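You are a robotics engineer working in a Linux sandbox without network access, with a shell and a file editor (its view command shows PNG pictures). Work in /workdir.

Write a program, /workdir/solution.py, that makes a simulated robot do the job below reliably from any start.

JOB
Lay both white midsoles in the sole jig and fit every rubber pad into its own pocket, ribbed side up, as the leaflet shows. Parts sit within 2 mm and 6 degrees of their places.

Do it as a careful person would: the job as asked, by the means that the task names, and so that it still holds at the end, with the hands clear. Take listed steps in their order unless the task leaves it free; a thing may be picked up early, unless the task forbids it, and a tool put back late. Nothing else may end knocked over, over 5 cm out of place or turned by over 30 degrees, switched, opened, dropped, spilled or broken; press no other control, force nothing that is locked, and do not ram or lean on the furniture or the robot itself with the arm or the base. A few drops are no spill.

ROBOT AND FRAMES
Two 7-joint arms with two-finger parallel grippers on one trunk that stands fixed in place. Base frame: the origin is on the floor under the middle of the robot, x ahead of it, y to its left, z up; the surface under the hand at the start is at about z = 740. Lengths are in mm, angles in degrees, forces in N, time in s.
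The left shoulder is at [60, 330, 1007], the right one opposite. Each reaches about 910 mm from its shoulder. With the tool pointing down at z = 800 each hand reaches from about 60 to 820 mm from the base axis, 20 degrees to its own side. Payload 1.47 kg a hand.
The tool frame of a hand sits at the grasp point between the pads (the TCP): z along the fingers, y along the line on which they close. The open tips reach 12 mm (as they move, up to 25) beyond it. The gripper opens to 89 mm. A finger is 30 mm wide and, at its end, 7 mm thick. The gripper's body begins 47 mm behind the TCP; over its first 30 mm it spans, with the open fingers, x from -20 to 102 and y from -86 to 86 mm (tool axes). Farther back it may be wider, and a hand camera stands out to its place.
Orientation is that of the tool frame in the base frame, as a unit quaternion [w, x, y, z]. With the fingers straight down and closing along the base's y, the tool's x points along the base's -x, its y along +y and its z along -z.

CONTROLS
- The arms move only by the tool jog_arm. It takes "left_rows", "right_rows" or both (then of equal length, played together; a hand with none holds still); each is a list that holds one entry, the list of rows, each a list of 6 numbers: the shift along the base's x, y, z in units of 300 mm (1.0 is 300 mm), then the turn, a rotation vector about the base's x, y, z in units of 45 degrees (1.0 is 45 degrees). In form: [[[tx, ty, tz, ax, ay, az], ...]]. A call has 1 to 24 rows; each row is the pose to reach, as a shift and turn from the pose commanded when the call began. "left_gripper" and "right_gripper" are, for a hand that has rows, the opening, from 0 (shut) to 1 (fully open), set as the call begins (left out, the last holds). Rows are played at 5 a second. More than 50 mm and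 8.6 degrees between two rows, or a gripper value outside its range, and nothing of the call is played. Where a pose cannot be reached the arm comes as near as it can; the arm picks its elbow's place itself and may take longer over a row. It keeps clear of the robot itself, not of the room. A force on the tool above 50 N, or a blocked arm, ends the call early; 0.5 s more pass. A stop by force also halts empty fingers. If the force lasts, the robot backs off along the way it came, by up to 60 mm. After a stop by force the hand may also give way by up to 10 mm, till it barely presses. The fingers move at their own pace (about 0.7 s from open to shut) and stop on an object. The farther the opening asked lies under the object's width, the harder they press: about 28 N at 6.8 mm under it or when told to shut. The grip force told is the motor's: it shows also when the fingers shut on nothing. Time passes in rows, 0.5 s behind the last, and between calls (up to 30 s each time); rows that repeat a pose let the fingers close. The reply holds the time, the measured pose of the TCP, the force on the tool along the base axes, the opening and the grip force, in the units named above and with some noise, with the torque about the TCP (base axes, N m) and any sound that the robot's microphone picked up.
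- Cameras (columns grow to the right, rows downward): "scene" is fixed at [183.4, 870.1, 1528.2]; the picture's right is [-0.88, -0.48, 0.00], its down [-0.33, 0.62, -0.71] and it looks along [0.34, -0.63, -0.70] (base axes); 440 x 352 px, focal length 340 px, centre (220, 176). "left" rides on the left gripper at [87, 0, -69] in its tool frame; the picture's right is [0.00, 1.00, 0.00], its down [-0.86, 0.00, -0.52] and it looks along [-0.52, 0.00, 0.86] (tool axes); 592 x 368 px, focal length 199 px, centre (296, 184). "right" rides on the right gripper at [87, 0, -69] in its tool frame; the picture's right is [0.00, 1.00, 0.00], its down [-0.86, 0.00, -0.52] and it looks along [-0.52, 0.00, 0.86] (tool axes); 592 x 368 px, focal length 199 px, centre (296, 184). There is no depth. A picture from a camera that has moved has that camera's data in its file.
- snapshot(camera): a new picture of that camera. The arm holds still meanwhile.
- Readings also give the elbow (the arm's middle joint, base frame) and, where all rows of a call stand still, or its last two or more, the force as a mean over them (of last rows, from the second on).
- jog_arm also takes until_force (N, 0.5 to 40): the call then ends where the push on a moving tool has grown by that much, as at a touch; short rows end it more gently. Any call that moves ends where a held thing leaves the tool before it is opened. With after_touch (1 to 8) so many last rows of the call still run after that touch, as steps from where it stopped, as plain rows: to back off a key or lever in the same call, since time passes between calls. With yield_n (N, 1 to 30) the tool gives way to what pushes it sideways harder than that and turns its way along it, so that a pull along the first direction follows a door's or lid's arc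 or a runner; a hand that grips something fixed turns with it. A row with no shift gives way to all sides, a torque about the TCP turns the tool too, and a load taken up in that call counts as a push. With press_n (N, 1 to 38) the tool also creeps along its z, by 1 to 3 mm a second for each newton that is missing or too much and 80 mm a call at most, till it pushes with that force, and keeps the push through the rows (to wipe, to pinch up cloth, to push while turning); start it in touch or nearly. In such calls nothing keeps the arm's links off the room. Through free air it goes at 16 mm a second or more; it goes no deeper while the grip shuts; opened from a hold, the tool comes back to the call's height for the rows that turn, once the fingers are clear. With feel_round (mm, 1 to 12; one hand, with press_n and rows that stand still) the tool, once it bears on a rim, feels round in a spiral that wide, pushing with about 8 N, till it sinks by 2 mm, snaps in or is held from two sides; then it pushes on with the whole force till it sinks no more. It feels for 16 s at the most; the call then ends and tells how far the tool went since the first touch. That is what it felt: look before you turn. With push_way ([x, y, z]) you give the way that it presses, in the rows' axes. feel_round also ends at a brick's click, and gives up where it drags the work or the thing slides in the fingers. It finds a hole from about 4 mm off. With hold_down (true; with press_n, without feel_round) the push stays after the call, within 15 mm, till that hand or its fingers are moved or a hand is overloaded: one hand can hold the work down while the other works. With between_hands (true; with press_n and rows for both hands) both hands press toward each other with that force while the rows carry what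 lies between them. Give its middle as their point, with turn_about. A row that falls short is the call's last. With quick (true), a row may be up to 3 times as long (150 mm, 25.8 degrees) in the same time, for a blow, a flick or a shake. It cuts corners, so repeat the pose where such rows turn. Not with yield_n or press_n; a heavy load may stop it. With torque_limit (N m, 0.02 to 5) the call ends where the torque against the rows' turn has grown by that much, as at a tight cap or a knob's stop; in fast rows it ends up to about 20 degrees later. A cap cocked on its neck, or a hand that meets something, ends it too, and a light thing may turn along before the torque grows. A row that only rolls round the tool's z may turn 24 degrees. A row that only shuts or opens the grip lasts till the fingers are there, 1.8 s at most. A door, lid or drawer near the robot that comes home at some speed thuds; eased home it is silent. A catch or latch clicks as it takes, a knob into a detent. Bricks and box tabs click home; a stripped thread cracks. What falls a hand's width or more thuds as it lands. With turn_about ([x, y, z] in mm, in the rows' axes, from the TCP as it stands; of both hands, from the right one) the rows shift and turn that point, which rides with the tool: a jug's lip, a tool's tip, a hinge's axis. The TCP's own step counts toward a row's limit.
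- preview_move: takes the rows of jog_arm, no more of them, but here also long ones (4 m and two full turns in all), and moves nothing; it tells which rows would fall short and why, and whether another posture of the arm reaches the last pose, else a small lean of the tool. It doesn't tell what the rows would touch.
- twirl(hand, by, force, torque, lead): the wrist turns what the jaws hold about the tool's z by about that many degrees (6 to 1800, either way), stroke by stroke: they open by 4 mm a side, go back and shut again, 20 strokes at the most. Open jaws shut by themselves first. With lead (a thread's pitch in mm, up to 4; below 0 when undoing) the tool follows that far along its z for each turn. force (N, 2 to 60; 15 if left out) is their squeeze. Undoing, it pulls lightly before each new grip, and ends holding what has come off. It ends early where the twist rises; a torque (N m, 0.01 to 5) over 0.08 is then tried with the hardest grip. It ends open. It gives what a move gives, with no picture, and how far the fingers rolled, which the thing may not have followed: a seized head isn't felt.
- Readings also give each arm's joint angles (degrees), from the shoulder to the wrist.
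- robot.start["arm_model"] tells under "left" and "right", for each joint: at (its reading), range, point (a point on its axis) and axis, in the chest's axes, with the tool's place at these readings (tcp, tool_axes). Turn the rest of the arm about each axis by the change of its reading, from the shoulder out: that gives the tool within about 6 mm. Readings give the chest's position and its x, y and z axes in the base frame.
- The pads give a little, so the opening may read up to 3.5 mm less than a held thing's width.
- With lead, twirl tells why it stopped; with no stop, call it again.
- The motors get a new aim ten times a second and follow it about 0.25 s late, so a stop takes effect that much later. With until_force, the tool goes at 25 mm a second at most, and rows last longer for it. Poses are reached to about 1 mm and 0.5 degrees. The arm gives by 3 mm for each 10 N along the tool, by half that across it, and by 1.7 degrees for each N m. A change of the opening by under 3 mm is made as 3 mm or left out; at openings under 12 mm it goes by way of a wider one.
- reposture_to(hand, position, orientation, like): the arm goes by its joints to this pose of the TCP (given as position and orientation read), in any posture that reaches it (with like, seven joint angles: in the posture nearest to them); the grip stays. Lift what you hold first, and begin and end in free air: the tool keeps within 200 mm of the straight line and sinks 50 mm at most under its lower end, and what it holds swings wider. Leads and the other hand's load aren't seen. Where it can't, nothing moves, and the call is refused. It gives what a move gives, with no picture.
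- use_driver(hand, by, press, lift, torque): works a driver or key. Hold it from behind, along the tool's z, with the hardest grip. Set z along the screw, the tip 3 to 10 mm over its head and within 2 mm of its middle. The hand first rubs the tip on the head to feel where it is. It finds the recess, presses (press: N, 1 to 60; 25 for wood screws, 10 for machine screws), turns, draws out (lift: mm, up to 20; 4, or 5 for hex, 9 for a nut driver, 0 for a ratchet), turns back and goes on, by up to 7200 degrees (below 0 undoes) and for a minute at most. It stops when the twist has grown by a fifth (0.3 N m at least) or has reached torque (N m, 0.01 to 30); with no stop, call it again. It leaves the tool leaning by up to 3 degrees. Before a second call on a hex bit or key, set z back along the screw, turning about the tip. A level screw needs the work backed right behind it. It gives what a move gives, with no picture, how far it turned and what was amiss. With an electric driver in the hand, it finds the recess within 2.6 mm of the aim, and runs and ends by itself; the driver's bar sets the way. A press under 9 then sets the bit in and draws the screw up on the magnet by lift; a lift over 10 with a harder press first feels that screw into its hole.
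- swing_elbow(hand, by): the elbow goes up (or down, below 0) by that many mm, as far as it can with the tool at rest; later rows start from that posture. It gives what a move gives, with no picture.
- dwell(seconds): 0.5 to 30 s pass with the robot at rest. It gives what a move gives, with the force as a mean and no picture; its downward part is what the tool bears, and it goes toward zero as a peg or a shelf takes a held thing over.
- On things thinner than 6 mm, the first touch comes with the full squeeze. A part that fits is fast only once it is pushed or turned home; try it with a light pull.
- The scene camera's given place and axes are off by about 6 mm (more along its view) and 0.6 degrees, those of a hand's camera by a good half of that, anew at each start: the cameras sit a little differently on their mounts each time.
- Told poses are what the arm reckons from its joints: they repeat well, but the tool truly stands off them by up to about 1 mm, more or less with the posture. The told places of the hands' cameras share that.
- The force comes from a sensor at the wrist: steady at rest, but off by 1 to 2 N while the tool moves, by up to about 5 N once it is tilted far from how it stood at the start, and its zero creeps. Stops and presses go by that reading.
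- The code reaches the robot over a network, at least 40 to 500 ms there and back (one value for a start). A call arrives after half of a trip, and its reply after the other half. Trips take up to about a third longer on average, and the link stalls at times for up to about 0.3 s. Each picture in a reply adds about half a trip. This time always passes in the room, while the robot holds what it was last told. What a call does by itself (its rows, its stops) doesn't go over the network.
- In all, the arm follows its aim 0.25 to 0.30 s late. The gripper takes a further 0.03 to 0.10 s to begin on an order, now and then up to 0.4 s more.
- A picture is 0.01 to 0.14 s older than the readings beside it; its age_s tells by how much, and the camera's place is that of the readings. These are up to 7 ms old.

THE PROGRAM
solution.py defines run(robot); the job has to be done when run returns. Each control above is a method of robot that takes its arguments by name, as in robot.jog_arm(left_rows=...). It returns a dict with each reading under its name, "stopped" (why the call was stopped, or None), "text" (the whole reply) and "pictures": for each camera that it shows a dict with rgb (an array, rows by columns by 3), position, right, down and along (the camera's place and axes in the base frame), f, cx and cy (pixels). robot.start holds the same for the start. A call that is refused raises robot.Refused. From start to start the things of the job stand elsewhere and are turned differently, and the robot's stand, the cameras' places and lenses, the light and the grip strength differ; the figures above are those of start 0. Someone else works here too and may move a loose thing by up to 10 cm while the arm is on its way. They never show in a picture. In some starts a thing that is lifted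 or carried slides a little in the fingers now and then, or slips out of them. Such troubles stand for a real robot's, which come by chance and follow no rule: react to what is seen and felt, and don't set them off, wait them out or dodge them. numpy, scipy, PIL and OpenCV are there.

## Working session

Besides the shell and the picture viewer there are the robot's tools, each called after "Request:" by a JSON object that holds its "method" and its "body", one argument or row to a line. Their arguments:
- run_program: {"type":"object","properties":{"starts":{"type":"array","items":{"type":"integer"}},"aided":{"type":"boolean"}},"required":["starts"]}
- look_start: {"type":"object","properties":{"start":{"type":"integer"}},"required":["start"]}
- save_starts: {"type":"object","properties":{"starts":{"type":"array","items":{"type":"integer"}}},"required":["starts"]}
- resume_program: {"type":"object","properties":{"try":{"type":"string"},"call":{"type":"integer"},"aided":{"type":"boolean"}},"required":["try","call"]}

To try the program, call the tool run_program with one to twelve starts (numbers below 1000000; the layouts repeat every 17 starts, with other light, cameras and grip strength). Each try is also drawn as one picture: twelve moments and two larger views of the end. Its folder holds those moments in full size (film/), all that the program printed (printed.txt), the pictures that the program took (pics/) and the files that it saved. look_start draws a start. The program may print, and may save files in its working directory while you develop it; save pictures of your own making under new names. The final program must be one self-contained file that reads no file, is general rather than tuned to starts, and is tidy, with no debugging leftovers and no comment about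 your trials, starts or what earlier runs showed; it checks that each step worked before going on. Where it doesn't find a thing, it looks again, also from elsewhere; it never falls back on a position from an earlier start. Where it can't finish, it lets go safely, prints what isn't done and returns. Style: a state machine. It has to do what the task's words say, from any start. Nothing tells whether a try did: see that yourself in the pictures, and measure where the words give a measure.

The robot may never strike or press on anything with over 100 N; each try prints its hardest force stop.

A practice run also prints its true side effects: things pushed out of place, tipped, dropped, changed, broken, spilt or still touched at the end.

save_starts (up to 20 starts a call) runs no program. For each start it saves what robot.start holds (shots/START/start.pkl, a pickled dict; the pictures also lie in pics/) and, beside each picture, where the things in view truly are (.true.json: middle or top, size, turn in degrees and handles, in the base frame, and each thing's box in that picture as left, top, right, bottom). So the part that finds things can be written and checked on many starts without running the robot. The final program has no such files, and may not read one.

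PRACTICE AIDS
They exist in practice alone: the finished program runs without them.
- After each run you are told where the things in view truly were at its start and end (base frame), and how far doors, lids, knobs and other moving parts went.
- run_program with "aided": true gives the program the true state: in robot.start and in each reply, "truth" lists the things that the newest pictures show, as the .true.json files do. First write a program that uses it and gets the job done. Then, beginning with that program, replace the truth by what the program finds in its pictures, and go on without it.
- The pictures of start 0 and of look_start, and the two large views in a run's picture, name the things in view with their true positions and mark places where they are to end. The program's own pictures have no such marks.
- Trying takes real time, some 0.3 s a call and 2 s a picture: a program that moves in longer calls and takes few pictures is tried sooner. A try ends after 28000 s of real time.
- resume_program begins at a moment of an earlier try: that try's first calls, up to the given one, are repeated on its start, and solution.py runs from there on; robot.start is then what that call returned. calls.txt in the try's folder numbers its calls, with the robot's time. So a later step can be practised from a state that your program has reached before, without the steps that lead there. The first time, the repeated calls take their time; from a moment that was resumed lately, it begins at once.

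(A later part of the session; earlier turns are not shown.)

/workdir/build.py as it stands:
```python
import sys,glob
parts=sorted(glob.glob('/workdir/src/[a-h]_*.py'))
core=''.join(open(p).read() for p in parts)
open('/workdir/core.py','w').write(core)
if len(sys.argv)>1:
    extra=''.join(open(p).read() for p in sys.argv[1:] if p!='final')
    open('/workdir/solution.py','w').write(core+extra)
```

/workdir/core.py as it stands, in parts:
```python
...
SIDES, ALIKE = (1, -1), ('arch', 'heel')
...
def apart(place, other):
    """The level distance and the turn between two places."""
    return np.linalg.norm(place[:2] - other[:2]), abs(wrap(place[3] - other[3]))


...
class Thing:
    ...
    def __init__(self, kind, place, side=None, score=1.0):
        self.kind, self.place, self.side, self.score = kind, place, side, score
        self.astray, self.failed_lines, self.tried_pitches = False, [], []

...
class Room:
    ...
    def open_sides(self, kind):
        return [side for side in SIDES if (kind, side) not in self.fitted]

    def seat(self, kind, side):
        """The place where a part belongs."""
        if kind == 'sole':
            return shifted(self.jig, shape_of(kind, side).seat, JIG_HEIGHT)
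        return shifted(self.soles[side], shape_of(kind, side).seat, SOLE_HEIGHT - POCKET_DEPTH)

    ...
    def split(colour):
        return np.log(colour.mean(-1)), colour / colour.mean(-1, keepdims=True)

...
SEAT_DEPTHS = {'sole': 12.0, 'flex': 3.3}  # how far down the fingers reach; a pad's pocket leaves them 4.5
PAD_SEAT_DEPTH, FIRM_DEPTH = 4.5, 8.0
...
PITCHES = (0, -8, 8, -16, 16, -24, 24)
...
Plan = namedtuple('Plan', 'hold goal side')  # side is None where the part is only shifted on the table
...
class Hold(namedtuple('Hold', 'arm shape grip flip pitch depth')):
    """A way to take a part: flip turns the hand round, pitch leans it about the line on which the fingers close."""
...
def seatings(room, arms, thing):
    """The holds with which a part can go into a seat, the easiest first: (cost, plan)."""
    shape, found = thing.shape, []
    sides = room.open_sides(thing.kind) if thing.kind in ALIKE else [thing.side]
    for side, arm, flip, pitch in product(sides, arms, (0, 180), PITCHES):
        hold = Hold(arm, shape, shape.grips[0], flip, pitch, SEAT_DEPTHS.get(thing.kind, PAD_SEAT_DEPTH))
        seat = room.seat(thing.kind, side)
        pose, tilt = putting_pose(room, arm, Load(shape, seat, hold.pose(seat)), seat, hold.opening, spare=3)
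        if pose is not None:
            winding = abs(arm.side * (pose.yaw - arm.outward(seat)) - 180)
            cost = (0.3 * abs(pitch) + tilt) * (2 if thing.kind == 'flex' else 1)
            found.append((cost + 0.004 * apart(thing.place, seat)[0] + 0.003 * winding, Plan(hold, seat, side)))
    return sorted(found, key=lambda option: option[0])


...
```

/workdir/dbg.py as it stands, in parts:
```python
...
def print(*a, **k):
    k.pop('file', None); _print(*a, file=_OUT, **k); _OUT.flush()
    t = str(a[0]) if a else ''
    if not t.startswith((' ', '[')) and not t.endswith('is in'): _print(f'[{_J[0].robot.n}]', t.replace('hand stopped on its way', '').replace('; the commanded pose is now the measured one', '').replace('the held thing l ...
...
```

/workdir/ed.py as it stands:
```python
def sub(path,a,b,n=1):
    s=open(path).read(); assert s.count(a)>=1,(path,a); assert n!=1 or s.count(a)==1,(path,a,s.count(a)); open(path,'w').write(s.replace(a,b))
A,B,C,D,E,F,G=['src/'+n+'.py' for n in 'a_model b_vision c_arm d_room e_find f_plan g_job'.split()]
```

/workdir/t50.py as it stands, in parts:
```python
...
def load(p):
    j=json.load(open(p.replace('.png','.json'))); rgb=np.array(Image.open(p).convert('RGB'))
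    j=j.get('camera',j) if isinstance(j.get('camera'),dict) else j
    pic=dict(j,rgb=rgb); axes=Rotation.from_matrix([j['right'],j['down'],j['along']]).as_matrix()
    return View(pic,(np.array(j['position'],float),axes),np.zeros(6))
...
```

```bash
cd /workdir && python - <<'E'
from ed import *
sub(D,'''        self.kind, self.place, self.side, self.score = kind, place, side, score
''','''        self.kind, self.place, self.origin, self.side, self.score = kind, place, place, side, score
''')
sub(D,'''    def seat(self, kind, side):
''','''    def own_side(self, thing):
        """The side that a part belongs to. Of two pads that are alike, the left one goes to the left midsole."""
        if thing.kind not in ALIKE:
            return thing.side
        twin = next((other.origin for other in self.loose if other.kind == thing.kind and other is not thing), self.jig)
        return self.open_sides(thing.kind)[0 if thing.origin[1] > twin[1] else -1]

    def seat(self, kind, side):
''')
sub(F,'''    """The holds with which a part can go into a seat, the easiest first: (cost, plan)."""
    shape, found = thing.shape, []
    sides = room.open_sides(thing.kind) if thing.kind in ALIKE else [thing.side]
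    for side, arm, flip, pitch in product(sides, arms, (0, 180), PITCHES):
        hold = Hold(arm, shape, shape.grips[0], flip, pitch, SEAT_DEPTHS.get(thing.kind, PAD_SEAT_DEPTH))
        seat = room.seat(thing.kind, side)
''','''    """The holds with which a part can go into its seat, the easiest first: (cost, plan)."""
    shape, side, found = thing.shape, room.own_side(thing), []
    seat = room.seat(thing.kind, side)
    for arm, flip, pitch in product(arms, (0, 180), PITCHES):
        hold = Hold(arm, shape, shape.grips[0], flip, pitch, SEAT_DEPTHS.get(thing.kind, PAD_SEAT_DEPTH))
''')
sub(F,'''            found.append((cost + 0.004 * apart(thing.place, seat)[0] + 0.003 * winding, Plan(hold, seat, side)))
''','''            found.append((cost + 0.003 * winding, Plan(hold, seat, side)))
''')
E
python build.py; timeout 560 python t10.py 0 2>&1 | cut -c1-200; timeout 300 python t10.py 5 q | cut -c1-200 | awk 'NF>7'
```

```text
0 [590. 160. -90.] 14 10 heel[743. 335.]l p-15 t0 l90->[720. 340.]; outer[ 778. -110.]r p-10 t0 l0->[640. -60.]; inner[ 855. -191.]r p-40 t0 l-103->[640. -60.]; flex->[ 580. -120.]
1 [590.  10. -90.] 14 6 outer[755. -11.]l p-30 t0 l-103->[ 700. -150.]; toe[ 889. -348.]r p-35 t0 l18->[ 540. -170.]
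2 [590. 110. -90.] 14 5 outer[ 757. -161.]r p-8 t0 l-103; toe[ 893. -174.]r p-45 t0 l-103->[620. -90.]; flex->[ 500. -210.]
3 [590. 160. -90.] 14 6 inner[812. -92.]r p20 t0 l6->[660. -20.]; toe->[ 580. -140.]; flex->[640. -60.]; flex[785. 516.]l p-10 t0 l103->[740. 480.]
4 [590. -40. -90.] 14 10 heel[822. 382.]l p-15 t0 l90->[560. 140.]; heel[ 770. -425.]r p-8 t0 l90; inner[793. 248.]l p10 t0 l-103->[560. 140.]; toe->[520. 200.]
5 [590. -40. -90.] 14 7 heel[ 873. -390.]r p-30 t0 l174->[ 480. -220.]; outer[ 819. -301.]r p15 t0 l0->[ 740. -300.]
6 [ 627.  130. -174.] 14 6 heel[ 796. -215.]r p10 t0 l90->[640. -50.]; inner->[ 500. -210.]; toe[ 678. -182.]r p-8 t0 l103; flex->[ 560. -150.]; flex[850. 396.]l p30 t0 l-103->[740. 390.]
7 [590.  10. -90.] 14 7 outer[829. 296.]l p25 t0 l-103->[520. 190.]; outer[ 809. -257.]r p-10 t0 l103->[ 560. -150.]
8 [640.  60. -90.] 14 11 outer[ 772. -147.]r p10 t0 l103->[ 600. -100.]; inner[ 786. -211.]r p-10 t0 l103->[ 580. -120.]; inner[831. 408.]l p-40 t0 l-103->[740. 400.]; toe->[500. 280.]; toe[500. 280.]
9 [590. -40. -90.] 14 7 heel[ 920. -377.]r p-45 t0 l168->[ 480. -220.]; outer[449. 308.]l p0 t1.5 l-103; outer[ 801. -308.]r p-10 t0 l103->[ 500. -200.]
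10 [590.  60. -90.] 14 9 arch[798. 444.]l p15 t0 l90->[460. 240.]; outer[ 802. -205.]r p15 t0 l174->[ 600. -100.]; toe->[ 400. -280.]; flex[778. 335.]l p-10 t0 l103->[740. 340.]
11 [590. -40. -90.] 14 8 inner[ 901. -300.]r p-50 t0 l6->[ 740. -300.]; inner[803. 237.]l p10 t0 l162->[740. 300.]; toe->[440. 260.]; flex->[560. 140.]
12 [590.  10. -90.] 14 9 outer[ 864. -382.]r p-25 t0 l103->[ 560. -150.]; toe->[480. 230.]; flex->[ 500. -210.]
13 [640.  10. -90.] 14 14 heel[ 847. -368.]r p-20 t0 l90->[ 540. -170.]; inner[ 903. -229.]r p-45 t0 l60->[ 540. -170.]; inner[891. 371.]l p-35 t0 l132->[520. 190.]; toe->[440. 290.]; toe[440. 290.]r 
14 [590.  60. -90.] 14 10 arch[878. 301.]l p-35 t0 l90->[460. 240.]; flex->[ 480. -220.]; flex[872. 370.]l p-35 t0 l-103->[460. 240.]
15 [590.  60. -90.] 14 4 heel[ 805. -278.]r p15 t0 l90->[ 740. -280.]; outer->[ 400. -280.]
16 [590.  60. -90.] 14 5 toe[810. 387.]l p15 t0 l103->[740. 380.]; toe[ 843. -177.]r p35 t0 l150->[ 740. -200.]; flex->[ 460. -240.]
```

```bash
cd /workdir && python build.py final && awk 'length>120' solution.py | wc -l && python -c "import solution" && cp solution.py bak/final_039.py
```

```text
0
```

Request:
{"method": "run_program", "body": {
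  "starts": [2027,2028,2029,2030,2031,2032,2033,2034,2035]
}}

```text
start 2027: the program ran to its end; ended at 826 s after 442 calls; force stops 0; side effects: none; picture: runs/039_start2027/film.png
truly, at the start (base frame, mm): sole jig middle [590.0, -40.0, 753.0], turned -90.0 degrees; midsole middle [594.0, 197.0, 749.0], turned -99.0 degrees; heel pad middle [822.0, 382.0, 745.0], turned 14.0 degrees; arch plate middle [679.0, 314.0, 745.0], turned -136.0 degrees; inner ball pad middle [584.0, -337.0, 745.0], turned 23.0 degrees; outer ball pad middle [379.0, 161.0, 745.0], turned 44.0 degrees; flex pad middle [634.0, -396.0, 745.0], turned -2.0 degrees; toe pad middle [599.0, 372.0, 745.0], turned 131.0 degrees; midsole middle [590.0, -224.0, 749.0], turned -94.0 degrees; heel pad middle [770.0, -425.0, 745.0], turned 113.0 degrees; arch plate middle [424.0, -281.0, 745.0], turned -92.0 degrees; inner ball pad middle [793.0, 248.0, 745.0], turned -32.0 degrees; outer ball pad middle [343.0, -134.0, 745.0], turned -150.0 degrees; flex pad middle [406.0, 314.0, 745.0], turned -173.0 degrees; toe pad middle [466.0, -385.0, 745.0], turned 139.0 degrees
truly, at the end (base frame, mm): sole jig middle [501.0, -22.0, 753.0], turned -91.0 degrees; midsole middle [504.0, 31.0, 761.0], turned -91.0 degrees; heel pad middle [428.0, 34.0, 770.0], turned -92.0 degrees; arch plate middle [485.0, 37.0, 770.0], turned -91.0 degrees; inner ball pad middle [541.0, 12.0, 770.0], turned -92.0 degrees; outer ball pad middle [533.0, 49.0, 770.0], turned -92.0 degrees; flex pad middle [565.0, 30.0, 770.0], turned -91.0 degrees; toe pad middle [589.0, 28.0, 770.0], turned -92.0 degrees; midsole middle [503.0, -77.0, 761.0], turned -91.0 degrees; heel pad middle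 [426.0, -78.0, 770.0], turned -91.0 degrees; arch plate middle [483.0, -83.0, 770.0], turned -91.0 degrees; inner ball pad middle [540.0, -60.0, 770.0], turned -91.0 degrees; outer ball pad middle [531.0, -97.0, 770.0], turned -90.0 degrees; flex pad middle [563.0, -79.0, 770.0], turned -91.0 degrees; toe pad middle [587.0, -78.0, 770.0], turned -91.0 degrees
gauge_bed: the jig is no longer where it was
sole -1 is in
sole +1 is in
arch +1 is in
arch -1 is in
heel -1 is in
heel +1 is in
outer +1 is in
outer -1 is in
inner +1 is in
inner -1 is in
toe +1 is in
toe -1 is in
flex +1 is in
flex -1 is in
inspect: the jig is no longer where it was
All parts are in their places.

start 2028: the program ran to its end; ended at 773 s after 407 calls; force stops 0; side effects: none; picture: runs/039_start2028/film.png
truly, at the start (base frame, mm): sole jig middle [590.0, -40.0, 753.0], turned -90.0 degrees; midsole middle [528.0, 178.0, 749.0], turned -92.0 degrees; heel pad middle [654.0, 263.0, 745.0], turned -177.0 degrees; arch plate middle [767.0, 377.0, 745.0], turned -23.0 degrees; inner ball pad middle [410.0, -355.0, 745.0], turned -144.0 degrees; outer ball pad middle [685.0, 385.0, 745.0], turned 69.0 degrees; flex pad middle [671.0, -429.0, 745.0], turned 7.0 degrees; toe pad middle [421.0, 334.0, 745.0], turned 19.0 degrees; midsole middle [549.0, -226.0, 749.0], turned -95.0 degrees; heel pad middle [873.0, -390.0, 745.0], turned -79.0 degrees; arch plate middle [513.0, -364.0, 745.0], turned -83.0 degrees; inner ball pad middle [676.0, 155.0, 745.0], turned 133.0 degrees; outer ball pad middle [819.0, -301.0, 745.0], turned 123.0 degrees; flex pad middle [413.0, 417.0, 745.0], turned -155.0 degrees; toe pad middle [605.0, -326.0, 745.0], turned -55.0 degrees
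truly, at the end (base frame, mm): sole jig middle [528.0, 5.0, 753.0], turned -90.0 degrees; midsole middle [531.0, 59.0, 761.0], turned -89.0 degrees; heel pad middle [455.0, 60.0, 770.0], turned -90.0 degrees; arch plate middle [511.0, 65.0, 770.0], turned -89.0 degrees; inner ball pad middle [568.0, 42.0, 770.0], turned -90.0 degrees; outer ball pad middle [559.0, 79.0, 770.0], turned -89.0 degrees; flex pad middle [591.0, 60.0, 770.0], turned -90.0 degrees; toe pad middle [615.0, 60.0, 770.0], turned -89.0 degrees; midsole middle [531.0, -49.0, 761.0], turned -89.0 degrees; heel pad middle [455.0, -52.0, 770.0], turned -90.0 degrees; arch plate middle [512.0, -55.0, 770.0], turned -89.0 degrees; inner ball pad middle [569.0, -31.0, 770.0], turned -90.0 degrees; outer ball pad middle [560.0, -68.0, 770.0], turned -89.0 degrees; flex pad middle [592.0, -50.0, 770.0], turned -90.0 degrees; toe pad middle [616.0, -48.0, 770.0], turned -89.0 degrees
gauge_bed: the jig is no longer where it was
sole -1 is in
sole +1 is in
arch +1 is in
arch -1 is in
heel -1 is in
heel +1 is in
outer +1 is in
outer -1 is in
inner +1 is in
inner -1 is in
toe +1 is in
toe -1 is in
flex +1 is in
flex -1 is in
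All parts are in their places.

start 2029: the program ran to its end; ended at 876 s after 425 calls; force stops 0; side effects: none; picture: runs/039_start2029/film.png
truly, at the start (base frame, mm): sole jig middle [627.0, 130.0, 753.0], turned -174.0 degrees; midsole middle [324.0, 331.0, 749.0], turned -9.0 degrees; heel pad middle [663.0, 436.0, 745.0], turned 84.0 degrees; arch plate middle [765.0, 412.0, 745.0], turned 151.0 degrees; inner ball pad middle [564.0, -261.0, 745.0], turned -18.0 degrees; outer ball pad middle [663.0, 321.0, 745.0], turned -79.0 degrees; flex pad middle [588.0, -188.0, 745.0], turned 29.0 degrees; toe pad middle [432.0, 109.0, 745.0], turned 64.0 degrees; midsole middle [602.0, -86.0, 749.0], turned -97.0 degrees; heel pad middle [796.0, -215.0, 745.0], turned 32.0 degrees; arch plate middle [441.0, -114.0, 745.0], turned -95.0 degrees; inner ball pad middle [506.0, 452.0, 745.0], turned 42.0 degrees; outer ball pad middle [317.0, -93.0, 745.0], turned -103.0 degrees; flex pad middle [850.0, 396.0, 745.0], turned 159.0 degrees; toe pad middle [678.0, -182.0, 745.0], turned -34.0 degrees
truly, at the end (base frame, mm): sole jig middle [627.0, 130.0, 753.0], turned -174.0 degrees; midsole middle [681.0, 133.0, 761.0], turned -174.0 degrees; heel pad middle [674.0, 209.0, 770.0], turned -174.0 degrees; arch plate middle [684.0, 152.0, 770.0], turned -174.0 degrees; inner ball pad middle [667.0, 94.0, 770.0], turned -174.0 degrees; outer ball pad middle [703.0, 105.0, 770.0], turned -174.0 degrees; flex pad middle [688.0, 72.0, 770.0], turned -174.0 degrees; toe pad middle [690.0, 48.0, 770.0], turned -174.0 degrees; midsole middle [574.0, 123.0, 761.0], turned -175.0 degrees; heel pad middle [565.0, 198.0, 770.0], turned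 -174.0 degrees; arch plate middle [566.0, 142.0, 770.0], turned -174.0 degrees; inner ball pad middle [596.0, 88.0, 770.0], turned -174.0 degrees; outer ball pad middle [558.0, 92.0, 770.0], turned -174.0 degrees; flex pad middle [580.0, 62.0, 770.0], turned -174.0 degrees; toe pad middle [583.0, 39.0, 770.0], turned -174.0 degrees
approach: the sole is no longer where it was
sole -1 is in
sole +1 is in
arch +1 is in
arch -1 is in
heel -1 is in
heel +1 is in
outer +1 is in
outer -1 is in
inner +1 is in
inner -1 is in
toe +1 is in
toe -1 is in
flex +1 is in
flex -1 is in
All parts are in their places.

start 2030: the program ran to its end; ended at 875 s after 428 calls; force stops 0; side effects: none; picture: runs/039_start2030/film.png
truly, at the start (base frame, mm): sole jig middle [590.0, 10.0, 753.0], turned -90.0 degrees; midsole middle [636.0, 193.0, 749.0], turned -94.0 degrees; heel pad middle [557.0, 308.0, 745.0], turned 23.0 degrees; arch plate middle [540.0, 433.0, 745.0], turned 6.0 degrees; inner ball pad middle [644.0, -366.0, 745.0], turned -82.0 degrees; outer ball pad middle [829.0, 296.0, 745.0], turned 141.0 degrees; flex pad middle [673.0, -285.0, 745.0], turned 21.0 degrees; toe pad middle [372.0, 66.0, 745.0], turned 58.0 degrees; midsole middle [620.0, -185.0, 749.0], turned -91.0 degrees; heel pad middle [481.0, -355.0, 745.0], turned -30.0 degrees; arch plate middle [574.0, -274.0, 745.0], turned -107.0 degrees; inner ball pad middle [729.0, 445.0, 745.0], turned 170.0 degrees; outer ball pad middle [809.0, -257.0, 745.0], turned -174.0 degrees; flex pad middle [393.0, 236.0, 745.0], turned 19.0 degrees; toe pad middle [306.0, -129.0, 745.0], turned 43.0 degrees
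truly, at the end (base frame, mm): sole jig middle [590.0, 10.0, 753.0], turned -90.0 degrees; midsole middle [593.0, 63.0, 761.0], turned -89.0 degrees; heel pad middle [517.0, 65.0, 770.0], turned -90.0 degrees; arch plate middle [574.0, 68.0, 770.0], turned -89.0 degrees; inner ball pad middle [631.0, 46.0, 770.0], turned -90.0 degrees; outer ball pad middle [622.0, 82.0, 770.0], turned -90.0 degrees; flex pad middle [654.0, 64.0, 770.0], turned -89.0 degrees; toe pad middle [678.0, 64.0, 770.0], turned -90.0 degrees; midsole middle [592.0, -44.0, 761.0], turned -90.0 degrees; heel pad middle [516.0, -45.0, 770.0], turned -90.0 degrees; arch plate middle [573.0, -49.0, 770.0], turned -90.0 degrees; inner ball pad middle [630.0, -26.0, 770.0], turned -90.0 degrees; outer ball pad middle [621.0, -63.0, 770.0], turned -90.0 degrees; flex pad middle [653.0, -44.0, 770.0], turned -90.0 degrees; toe pad middle [676.0, -43.0, 770.0], turned -91.0 degrees
sole +1 is in
sole -1 is in
arch -1 is in
arch +1 is in
heel +1 is in
heel -1 is in
outer -1 is in
carry: the left hand stopped on its way (stopped in row 13 (left hand): the held thing left the tool; the commanded pose is now the measured one)
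outer +1 is in
inner -1 is in
inner +1 is in
toe -1 is in
toe +1 is in
flex -1 is in
flex +1 is in
All parts are in their places.

start 2031: the program ran to its end; ended at 996 s after 490 calls; force stops 0; side effects: none; picture: runs/039_start2031/film.png
truly, at the start (base frame, mm): sole jig middle [640.0, 60.0, 753.0], turned -90.0 degrees; midsole middle [678.0, 253.0, 749.0], turned -92.0 degrees; heel pad middle [482.0, 327.0, 745.0], turned 141.0 degrees; arch plate middle [615.0, 458.0, 745.0], turned 57.0 degrees; inner ball pad middle [786.0, -211.0, 745.0], turned -133.0 degrees; outer ball pad middle [650.0, 384.0, 745.0], turned -93.0 degrees; flex pad middle [659.0, -199.0, 745.0], turned 22.0 degrees; toe pad middle [579.0, 346.0, 745.0], turned -40.0 degrees; midsole middle [481.0, -129.0, 749.0], turned 99.0 degrees; heel pad middle [404.0, -242.0, 745.0], turned -67.0 degrees; arch plate middle [569.0, -252.0, 745.0], turned -100.0 degrees; inner ball pad middle [831.0, 408.0, 745.0], turned -22.0 degrees; outer ball pad middle [772.0, -147.0, 745.0], turned 38.0 degrees; flex pad middle [512.0, 466.0, 745.0], turned 3.0 degrees; toe pad middle [675.0, -305.0, 745.0], turned 14.0 degrees
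truly, at the end (base frame, mm): sole jig middle [640.0, 60.0, 753.0], turned -90.0 degrees; midsole middle [642.0, 113.0, 761.0], turned -90.0 degrees; heel pad middle [567.0, 115.0, 770.0], turned -91.0 degrees; arch plate middle [624.0, 119.0, 770.0], turned -90.0 degrees; inner ball pad middle [681.0, 95.0, 770.0], turned -90.0 degrees; outer ball pad middle [671.0, 132.0, 770.0], turned -90.0 degrees; flex pad middle [704.0, 114.0, 770.0], turned -90.0 degrees; toe pad middle [727.0, 113.0, 770.0], turned -91.0 degrees; midsole middle [642.0, 6.0, 761.0], turned -90.0 degrees; heel pad middle [566.0, 4.0, 770.0], turned -89.0 degrees; arch plate middle [623.0, 1.0, 770.0], turned -90.0 degrees; inner ball pad middle [680.0, 24.0, 770.0], turned -90.0 degrees; outer ball pad middle [671.0, -13.0, 770.0], turned -89.0 degrees; flex pad middle [703.0, 5.0, 770.0], turned -90.0 degrees; toe pad middle [726.0, 6.0, 770.0], turned -90.0 degrees
sole +1 is in
sole -1 is in
arch -1 is in
arch +1 is in
aim: the heel has slid in the fingers
heel +1 is in
heel -1 is in
outer -1 is in
outer +1 is in
lay_down: the grip on the inner has changed
inner -1 is in
inner +1 is in
toe -1 is in
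toe +1 is in
flex -1 is in
carry: the left hand stopped on its way (stopped in row 7 (left hand): the held thing left the tool; the commanded pose is now the measured one)
flex +1 is in
All parts are in their places.

start 2032: the program ran to its end; ended at 945 s after 493 calls; force stops 0; side effects: none; picture: runs/039_start2032/film.png
truly, at the start (base frame, mm): sole jig middle [590.0, -40.0, 753.0], turned -90.0 degrees; midsole middle [500.0, 165.0, 749.0], turned -89.0 degrees; heel pad middle [382.0, -54.0, 745.0], turned 137.0 degrees; arch plate middle [751.0, 392.0, 745.0], turned 56.0 degrees; inner ball pad middle [620.0, -305.0, 745.0], turned 174.0 degrees; outer ball pad middle [449.0, 308.0, 745.0], turned 49.0 degrees; flex pad middle [537.0, -397.0, 745.0], turned 38.0 degrees; toe pad middle [522.0, 274.0, 745.0], turned 104.0 degrees; midsole middle [586.0, -222.0, 749.0], turned -89.0 degrees; heel pad middle [920.0, -377.0, 745.0], turned 115.0 degrees; arch plate middle [433.0, -241.0, 745.0], turned -78.0 degrees; inner ball pad middle [640.0, 267.0, 745.0], turned -155.0 degrees; outer ball pad middle [801.0, -308.0, 745.0], turned -163.0 degrees; flex pad middle [381.0, 58.0, 745.0], turned 136.0 degrees; toe pad middle [407.0, -171.0, 745.0], turned -64.0 degrees
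truly, at the end (base frame, mm): sole jig middle [539.0, -21.0, 753.0], turned -90.0 degrees; midsole middle [542.0, 33.0, 761.0], turned -90.0 degrees; heel pad middle [466.0, 33.0, 770.0], turned -90.0 degrees; arch plate middle [522.0, 38.0, 770.0], turned -90.0 degrees; inner ball pad middle [580.0, 15.0, 770.0], turned -90.0 degrees; outer ball pad middle [570.0, 52.0, 770.0], turned -89.0 degrees; flex pad middle [602.0, 33.0, 770.0], turned -89.0 degrees; toe pad middle [626.0, 33.0, 770.0], turned -90.0 degrees; midsole middle [542.0, -76.0, 761.0], turned -90.0 degrees; heel pad middle [466.0, -77.0, 770.0], turned -90.0 degrees; arch plate middle [523.0, -82.0, 770.0], turned -90.0 degrees; inner ball pad middle [580.0, -58.0, 770.0], turned -90.0 degrees; outer ball pad middle [571.0, -95.0, 770.0], turned -90.0 degrees; flex pad middle [602.0, -76.0, 770.0], turned -90.0 degrees; toe pad middle [627.0, -75.0, 770.0], turned -90.0 degrees
calibrate: the jig is not felt where it was seen
sole +1 is in
sole -1 is in
arch -1 is in
arch +1 is in
locate: no heel where one was expected
heel +1 is in
heel -1 is in
outer -1 is in
outer +1 is in
inner -1 is in
inner +1 is in
toe -1 is in
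toe +1 is in
carry: the right hand stopped on its way (stopped in row 14 (right hand): the held thing left the tool; the commanded pose is now the measured one)
flex -1 is in
flex +1 is in
All parts are in their places.

start 2033: the program ran to its end; ended at 1109 s after 525 calls; force stops 0; side effects: none; picture: runs/039_start2033/film.png
truly, at the start (base frame, mm): sole jig middle [590.0, 60.0, 753.0], turned -90.0 degrees; midsole middle [617.0, 249.0, 749.0], turned -100.0 degrees; heel pad middle [602.0, 455.0, 745.0], turned -129.0 degrees; arch plate middle [798.0, 444.0, 745.0], turned 53.0 degrees; inner ball pad middle [704.0, -151.0, 745.0], turned -149.0 degrees; outer ball pad middle [610.0, 385.0, 745.0], turned 59.0 degrees; flex pad middle [550.0, -326.0, 745.0], turned 0.0 degrees; toe pad middle [359.0, 426.0, 745.0], turned 128.0 degrees; midsole middle [541.0, -128.0, 749.0], turned -93.0 degrees; heel pad middle [657.0, -227.0, 745.0], turned 89.0 degrees; arch plate middle [470.0, -210.0, 745.0], turned -73.0 degrees; inner ball pad middle [693.0, 404.0, 745.0], turned -129.0 degrees; outer ball pad middle [802.0, -205.0, 745.0], turned -28.0 degrees; flex pad middle [778.0, 335.0, 745.0], turned 94.0 degrees; toe pad middle [442.0, -317.0, 745.0], turned 136.0 degrees
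truly, at the end (base frame, mm): sole jig middle [590.0, 60.0, 753.0], turned -90.0 degrees; midsole middle [593.0, 114.0, 761.0], turned -90.0 degrees; heel pad middle [517.0, 116.0, 770.0], turned -90.0 degrees; arch plate middle [574.0, 120.0, 770.0], turned -90.0 degrees; inner ball pad middle [631.0, 96.0, 770.0], turned -90.0 degrees; outer ball pad middle [622.0, 133.0, 770.0], turned -91.0 degrees; flex pad middle [654.0, 114.0, 770.0], turned -90.0 degrees; toe pad middle [677.0, 113.0, 770.0], turned -91.0 degrees; midsole middle [592.0, 6.0, 761.0], turned -90.0 degrees; heel pad middle [516.0, 4.0, 770.0], turned -90.0 degrees; arch plate middle [573.0, 1.0, 770.0], turned -90.0 degrees; inner ball pad middle [630.0, 25.0, 770.0], turned -90.0 degrees; outer ball pad middle [621.0, -13.0, 770.0], turned -89.0 degrees; flex pad middle [653.0, 6.0, 770.0], turned -90.0 degrees; toe pad middle [676.0, 7.0, 770.0], turned -90.0 degrees
carry: the grip on the sole has changed
sole +1 is in
sole -1 is in
arch -1 is in
arch +1 is in
heel +1 is in
heel -1 is in
outer -1 is in
outer +1 is in
carry: the left hand stopped on its way (stopped in row 6 (left hand): the held thing left the tool; the commanded pose is now the measured one)
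carry: the left hand stopped on its way (stopped in row 20 (left hand): the held thing left the tool; the commanded pose is now the measured one)
inner -1 is in
inner +1 is in
toe -1 is in
toe +1 is in
flex -1 is in
flex +1 is in
All parts are in their places.

start 2034: the program ran to its end; ended at 755 s after 410 calls; force stops 0; side effects: none; picture: runs/039_start2034/film.png
truly, at the start (base frame, mm): sole jig middle [590.0, -40.0, 753.0], turned -90.0 degrees; midsole middle [512.0, 182.0, 749.0], turned -85.0 degrees; heel pad middle [390.0, 42.0, 745.0], turned 60.0 degrees; arch plate middle [705.0, 132.0, 745.0], turned -124.0 degrees; inner ball pad middle [901.0, -300.0, 745.0], turned 122.0 degrees; outer ball pad middle [408.0, 271.0, 745.0], turned -10.0 degrees; flex pad middle [657.0, -422.0, 745.0], turned 9.0 degrees; toe pad middle [530.0, 353.0, 745.0], turned 120.0 degrees; midsole middle [508.0, -234.0, 749.0], turned -100.0 degrees; heel pad middle [506.0, -414.0, 745.0], turned 153.0 degrees; arch plate middle [470.0, -331.0, 745.0], turned -90.0 degrees; inner ball pad middle [803.0, 237.0, 745.0], turned 68.0 degrees; outer ball pad middle [664.0, -279.0, 745.0], turned 163.0 degrees; flex pad middle [702.0, 223.0, 745.0], turned -115.0 degrees; toe pad middle [339.0, -404.0, 745.0], turned -88.0 degrees
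truly, at the end (base frame, mm): sole jig middle [590.0, -40.0, 753.0], turned -90.0 degrees; midsole middle [593.0, 14.0, 761.0], turned -89.0 degrees; heel pad middle [517.0, 15.0, 770.0], turned -89.0 degrees; arch plate middle [574.0, 19.0, 770.0], turned -89.0 degrees; inner ball pad middle [631.0, -4.0, 770.0], turned -90.0 degrees; outer ball pad middle [622.0, 33.0, 770.0], turned -90.0 degrees; flex pad middle [654.0, 14.0, 770.0], turned -89.0 degrees; toe pad middle [678.0, 14.0, 770.0], turned -90.0 degrees; midsole middle [592.0, -93.0, 761.0], turned -90.0 degrees; heel pad middle [516.0, -95.0, 770.0], turned -90.0 degrees; arch plate middle [573.0, -98.0, 770.0], turned -90.0 degrees; inner ball pad middle [630.0, -76.0, 770.0], turned -90.0 degrees; outer ball pad middle [621.0, -112.0, 770.0], turned -89.0 degrees; flex pad middle [653.0, -94.0, 770.0], turned -90.0 degrees; toe pad middle [676.0, -93.0, 770.0], turned -90.0 degrees
sole -1 is in
sole +1 is in
arch +1 is in
arch -1 is in
heel -1 is in
heel +1 is in
outer +1 is in
outer -1 is in
inner +1 is in
inner -1 is in
toe +1 is in
toe -1 is in
flex +1 is in
flex -1 is in
All parts are in their places.

start 2035: the program ran to its end; ended at 950 s after 524 calls; force stops 0; side effects: none; picture: runs/039_start2035/film.png
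truly, at the start (base frame, mm): sole jig middle [590.0, 10.0, 753.0], turned -90.0 degrees; midsole middle [604.0, 198.0, 749.0], turned -82.0 degrees; heel pad middle [395.0, 130.0, 745.0], turned 96.0 degrees; arch plate middle [711.0, 352.0, 745.0], turned -89.0 degrees; inner ball pad middle [360.0, -311.0, 745.0], turned -68.0 degrees; outer ball pad middle [466.0, 402.0, 745.0], turned 31.0 degrees; flex pad middle [638.0, -374.0, 745.0], turned -18.0 degrees; toe pad middle [524.0, 309.0, 745.0], turned -110.0 degrees; midsole middle [580.0, -173.0, 749.0], turned -84.0 degrees; heel pad middle [728.0, -320.0, 745.0], turned -109.0 degrees; arch plate middle [526.0, -327.0, 745.0], turned -88.0 degrees; inner ball pad middle [763.0, 281.0, 745.0], turned -68.0 degrees; outer ball pad middle [864.0, -382.0, 745.0], turned -16.0 degrees; flex pad middle [391.0, 371.0, 745.0], turned -55.0 degrees; toe pad middle [323.0, -185.0, 745.0], turned 177.0 degrees
truly, at the end (base frame, mm): sole jig middle [590.0, 10.0, 753.0], turned -90.0 degrees; midsole middle [593.0, 65.0, 761.0], turned -91.0 degrees; heel pad middle [518.0, 68.0, 770.0], turned -91.0 degrees; arch plate middle [574.0, 71.0, 770.0], turned -90.0 degrees; inner ball pad middle [631.0, 46.0, 770.0], turned -91.0 degrees; outer ball pad middle [623.0, 84.0, 770.0], turned -90.0 degrees; flex pad middle [654.0, 65.0, 770.0], turned -91.0 degrees; toe pad middle [678.0, 63.0, 770.0], turned -92.0 degrees; midsole middle [593.0, -44.0, 761.0], turned -90.0 degrees; heel pad middle [518.0, -46.0, 770.0], turned -89.0 degrees; arch plate middle [574.0, -50.0, 770.0], turned -91.0 degrees; inner ball pad middle [631.0, -26.0, 770.0], turned -90.0 degrees; outer ball pad middle [622.0, -63.0, 770.0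], turned -90.0 degrees; flex pad middle [654.0, -44.0, 770.0], turned -90.0 degrees; toe pad middle [678.0, -44.0, 770.0], turned -90.0 degrees
carry: the right hand stopped on its way (stopped in row 7 (right hand): the held thing left the tool; the commanded pose is now the measured one)
sole -1 is in
sole +1 is in
approach: the arch is no longer where it was
locate: no arch where one was expected
arch +1 is in
aim: the arch has slid in the fingers
arch -1 is in
heel -1 is in
heel +1 is in
outer +1 is in
locate: no outer where one was expected
outer -1 is in
inner +1 is in
inner -1 is in
insert: the grip on the toe has changed
toe +1 is in
toe -1 is in
flex +1 is in
flex -1 is in
All parts are in their places.
```

```bash
cd /workdir && python - <<'E'
import json,glob
for r in ('039_start2032','038_start2015'):
    print(r)
    out=[]
    for p in sorted(glob.glob(f'runs/{r}/pics/*.json')):
        d=json.load(open(p)); n=p.split('/')[-1][:-5]
        if 'scene' in n: continue
        out.append(f"{n[:5]}{[int(v) for v in d['position']]}")
    print(' '.join(out[28:82]))
E
```

```text
039_start2032
109_l[599, -7, 942] 112_l[525, 37, 942] 120_l[490, 228, 928] 122_l[571, 80, 916] 125_l[569, 172, 875] 130_l[569, 172, 837] 134_l[610, 39, 883] 140_l[610, 40, 890] 143_l[650, -206, 927] 149_r[569, -28, 917] 151_r[655, -225, 875] 156_r[654, -226, 838] 160_r[609, -81, 884] 166_r[609, -81, 892] 168_r[454, -233, 879] 173_l[451, -324, 877] 179_l[452, -325, 838] 182_l[523, -167, 884] 188_l[521, -167, 893] 191_l[753, 375, 878] 194_l[799, 465, 876] 199_l[799, 463, 839] 204_l[521, -47, 885] 210_l[521, -47, 894] 212_l[579, 458, 878] 216_l[291, 95, 1104] 220_l[548, 72, 1104] 222_l[590, 349, 1103] 224_l[325, 344, 1103] 229_r[289, -95, 1104] 231_r[548, -73, 1104] 233_r[590, -350, 1104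] 235_r[324, -344, 1103] 240_r[369, -37, 879] 243_l[318, -125, 877] 259_l[345, -71, 878] 262_r[420, -120, 878] 267_r[421, -120, 839] 272_r[463, 121, 884] 278_r[463, 121, 893] 281_r[906, -365, 920] 283_r[916, -381, 923] 298_r[512, -185, 879] 304_l[419, -170, 876] 309_l[418, -170, 839] 312_l[465, -162, 885] 319_l[465, -162, 893] 322_r[821, -301, 879] 324_r[878, -301, 893] 329_r[879, -303, 854] 332_r[587, -18, 900] 339_r[588, -17, 908] 341_r[451, 330, 879] 345_l[489, 386, 878]
038_start2015
111_l[660, 19, 883] 118_l[661, 19, 891] 120_l[772, 398, 877] 123_l[800, 464, 876] 128_l[801, 464, 838] 133_l[573, -67, 883] 139_l[573, -67, 892] 144_l[438, -256, 878] 146_l[448, -325, 876] 152_l[451, -325, 839] 155_l[572, -184, 885] 162_l[573, -185, 893] 164_l[386, -71, 878] 167_r[445, -113, 876] 173_r[445, -112, 839] 177_r[517, -10, 884] 184_r[517, -9, 892] 187_l[605, 473, 878] 192_l[271, 135, 1104] 194_l[530, 113, 1104] 196_l[576, 389, 1104] 198_l[313, 380, 1103] 203_r[272, -134, 1104] 205_r[530, -112, 1104] 207_r[576, -388, 1104] 209_r[314, -378, 1104] 213_r[906, -366, 920] 215_r[917, -380, 922] 230_r[757, -375, 879] 232_r[772, -462, 876] 238_r[773, -462, 840] 242_r[518, 100, 886] 248_r[517, 101, 894] 251_r[810, -288, 880] 253_r[878, -301, 894] 258_r[879, -302, 854] 261_r[639, -36, 898] 268_r[640, -36, 908] 270_r[451, 328, 879] 277_l[487, 387, 879] 282_l[487, 387, 839] 286_l[643, -51, 886] 292_l[643, -51, 895] 295_l[649, 251, 878] 297_l[553, 252, 879] 302_l[554, 250, 839] 307_l[609, -159, 885] 316_l[608, -160, 896] 319_r[640, -302, 879] 321_r[706, -293, 880] 326_r[706, -292, 840] 329_r[609, 79, 886] 336_r[609, 81, 895] 338_r[399, -151, 879]
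```

```bash
cd /workdir && python - <<'E'
import cv2,numpy as np,glob
ims=[]
for n in (212,222,233,281):
    p=glob.glob(f'runs/039_start2032/pics/{n:03d}_*.png')[0]; im=np.clip(cv2.imread(p)*1.3,0,255).astype(np.uint8).copy()
    cv2.putText(im,str(n),(5,15),0,0.5,(0,255,255),1); ims.append(im)
cv2.imwrite('m1.png',np.vstack([np.hstack(ims[:2]),np.hstack(ims[2:])]))
E
```

```text
(no output)
```

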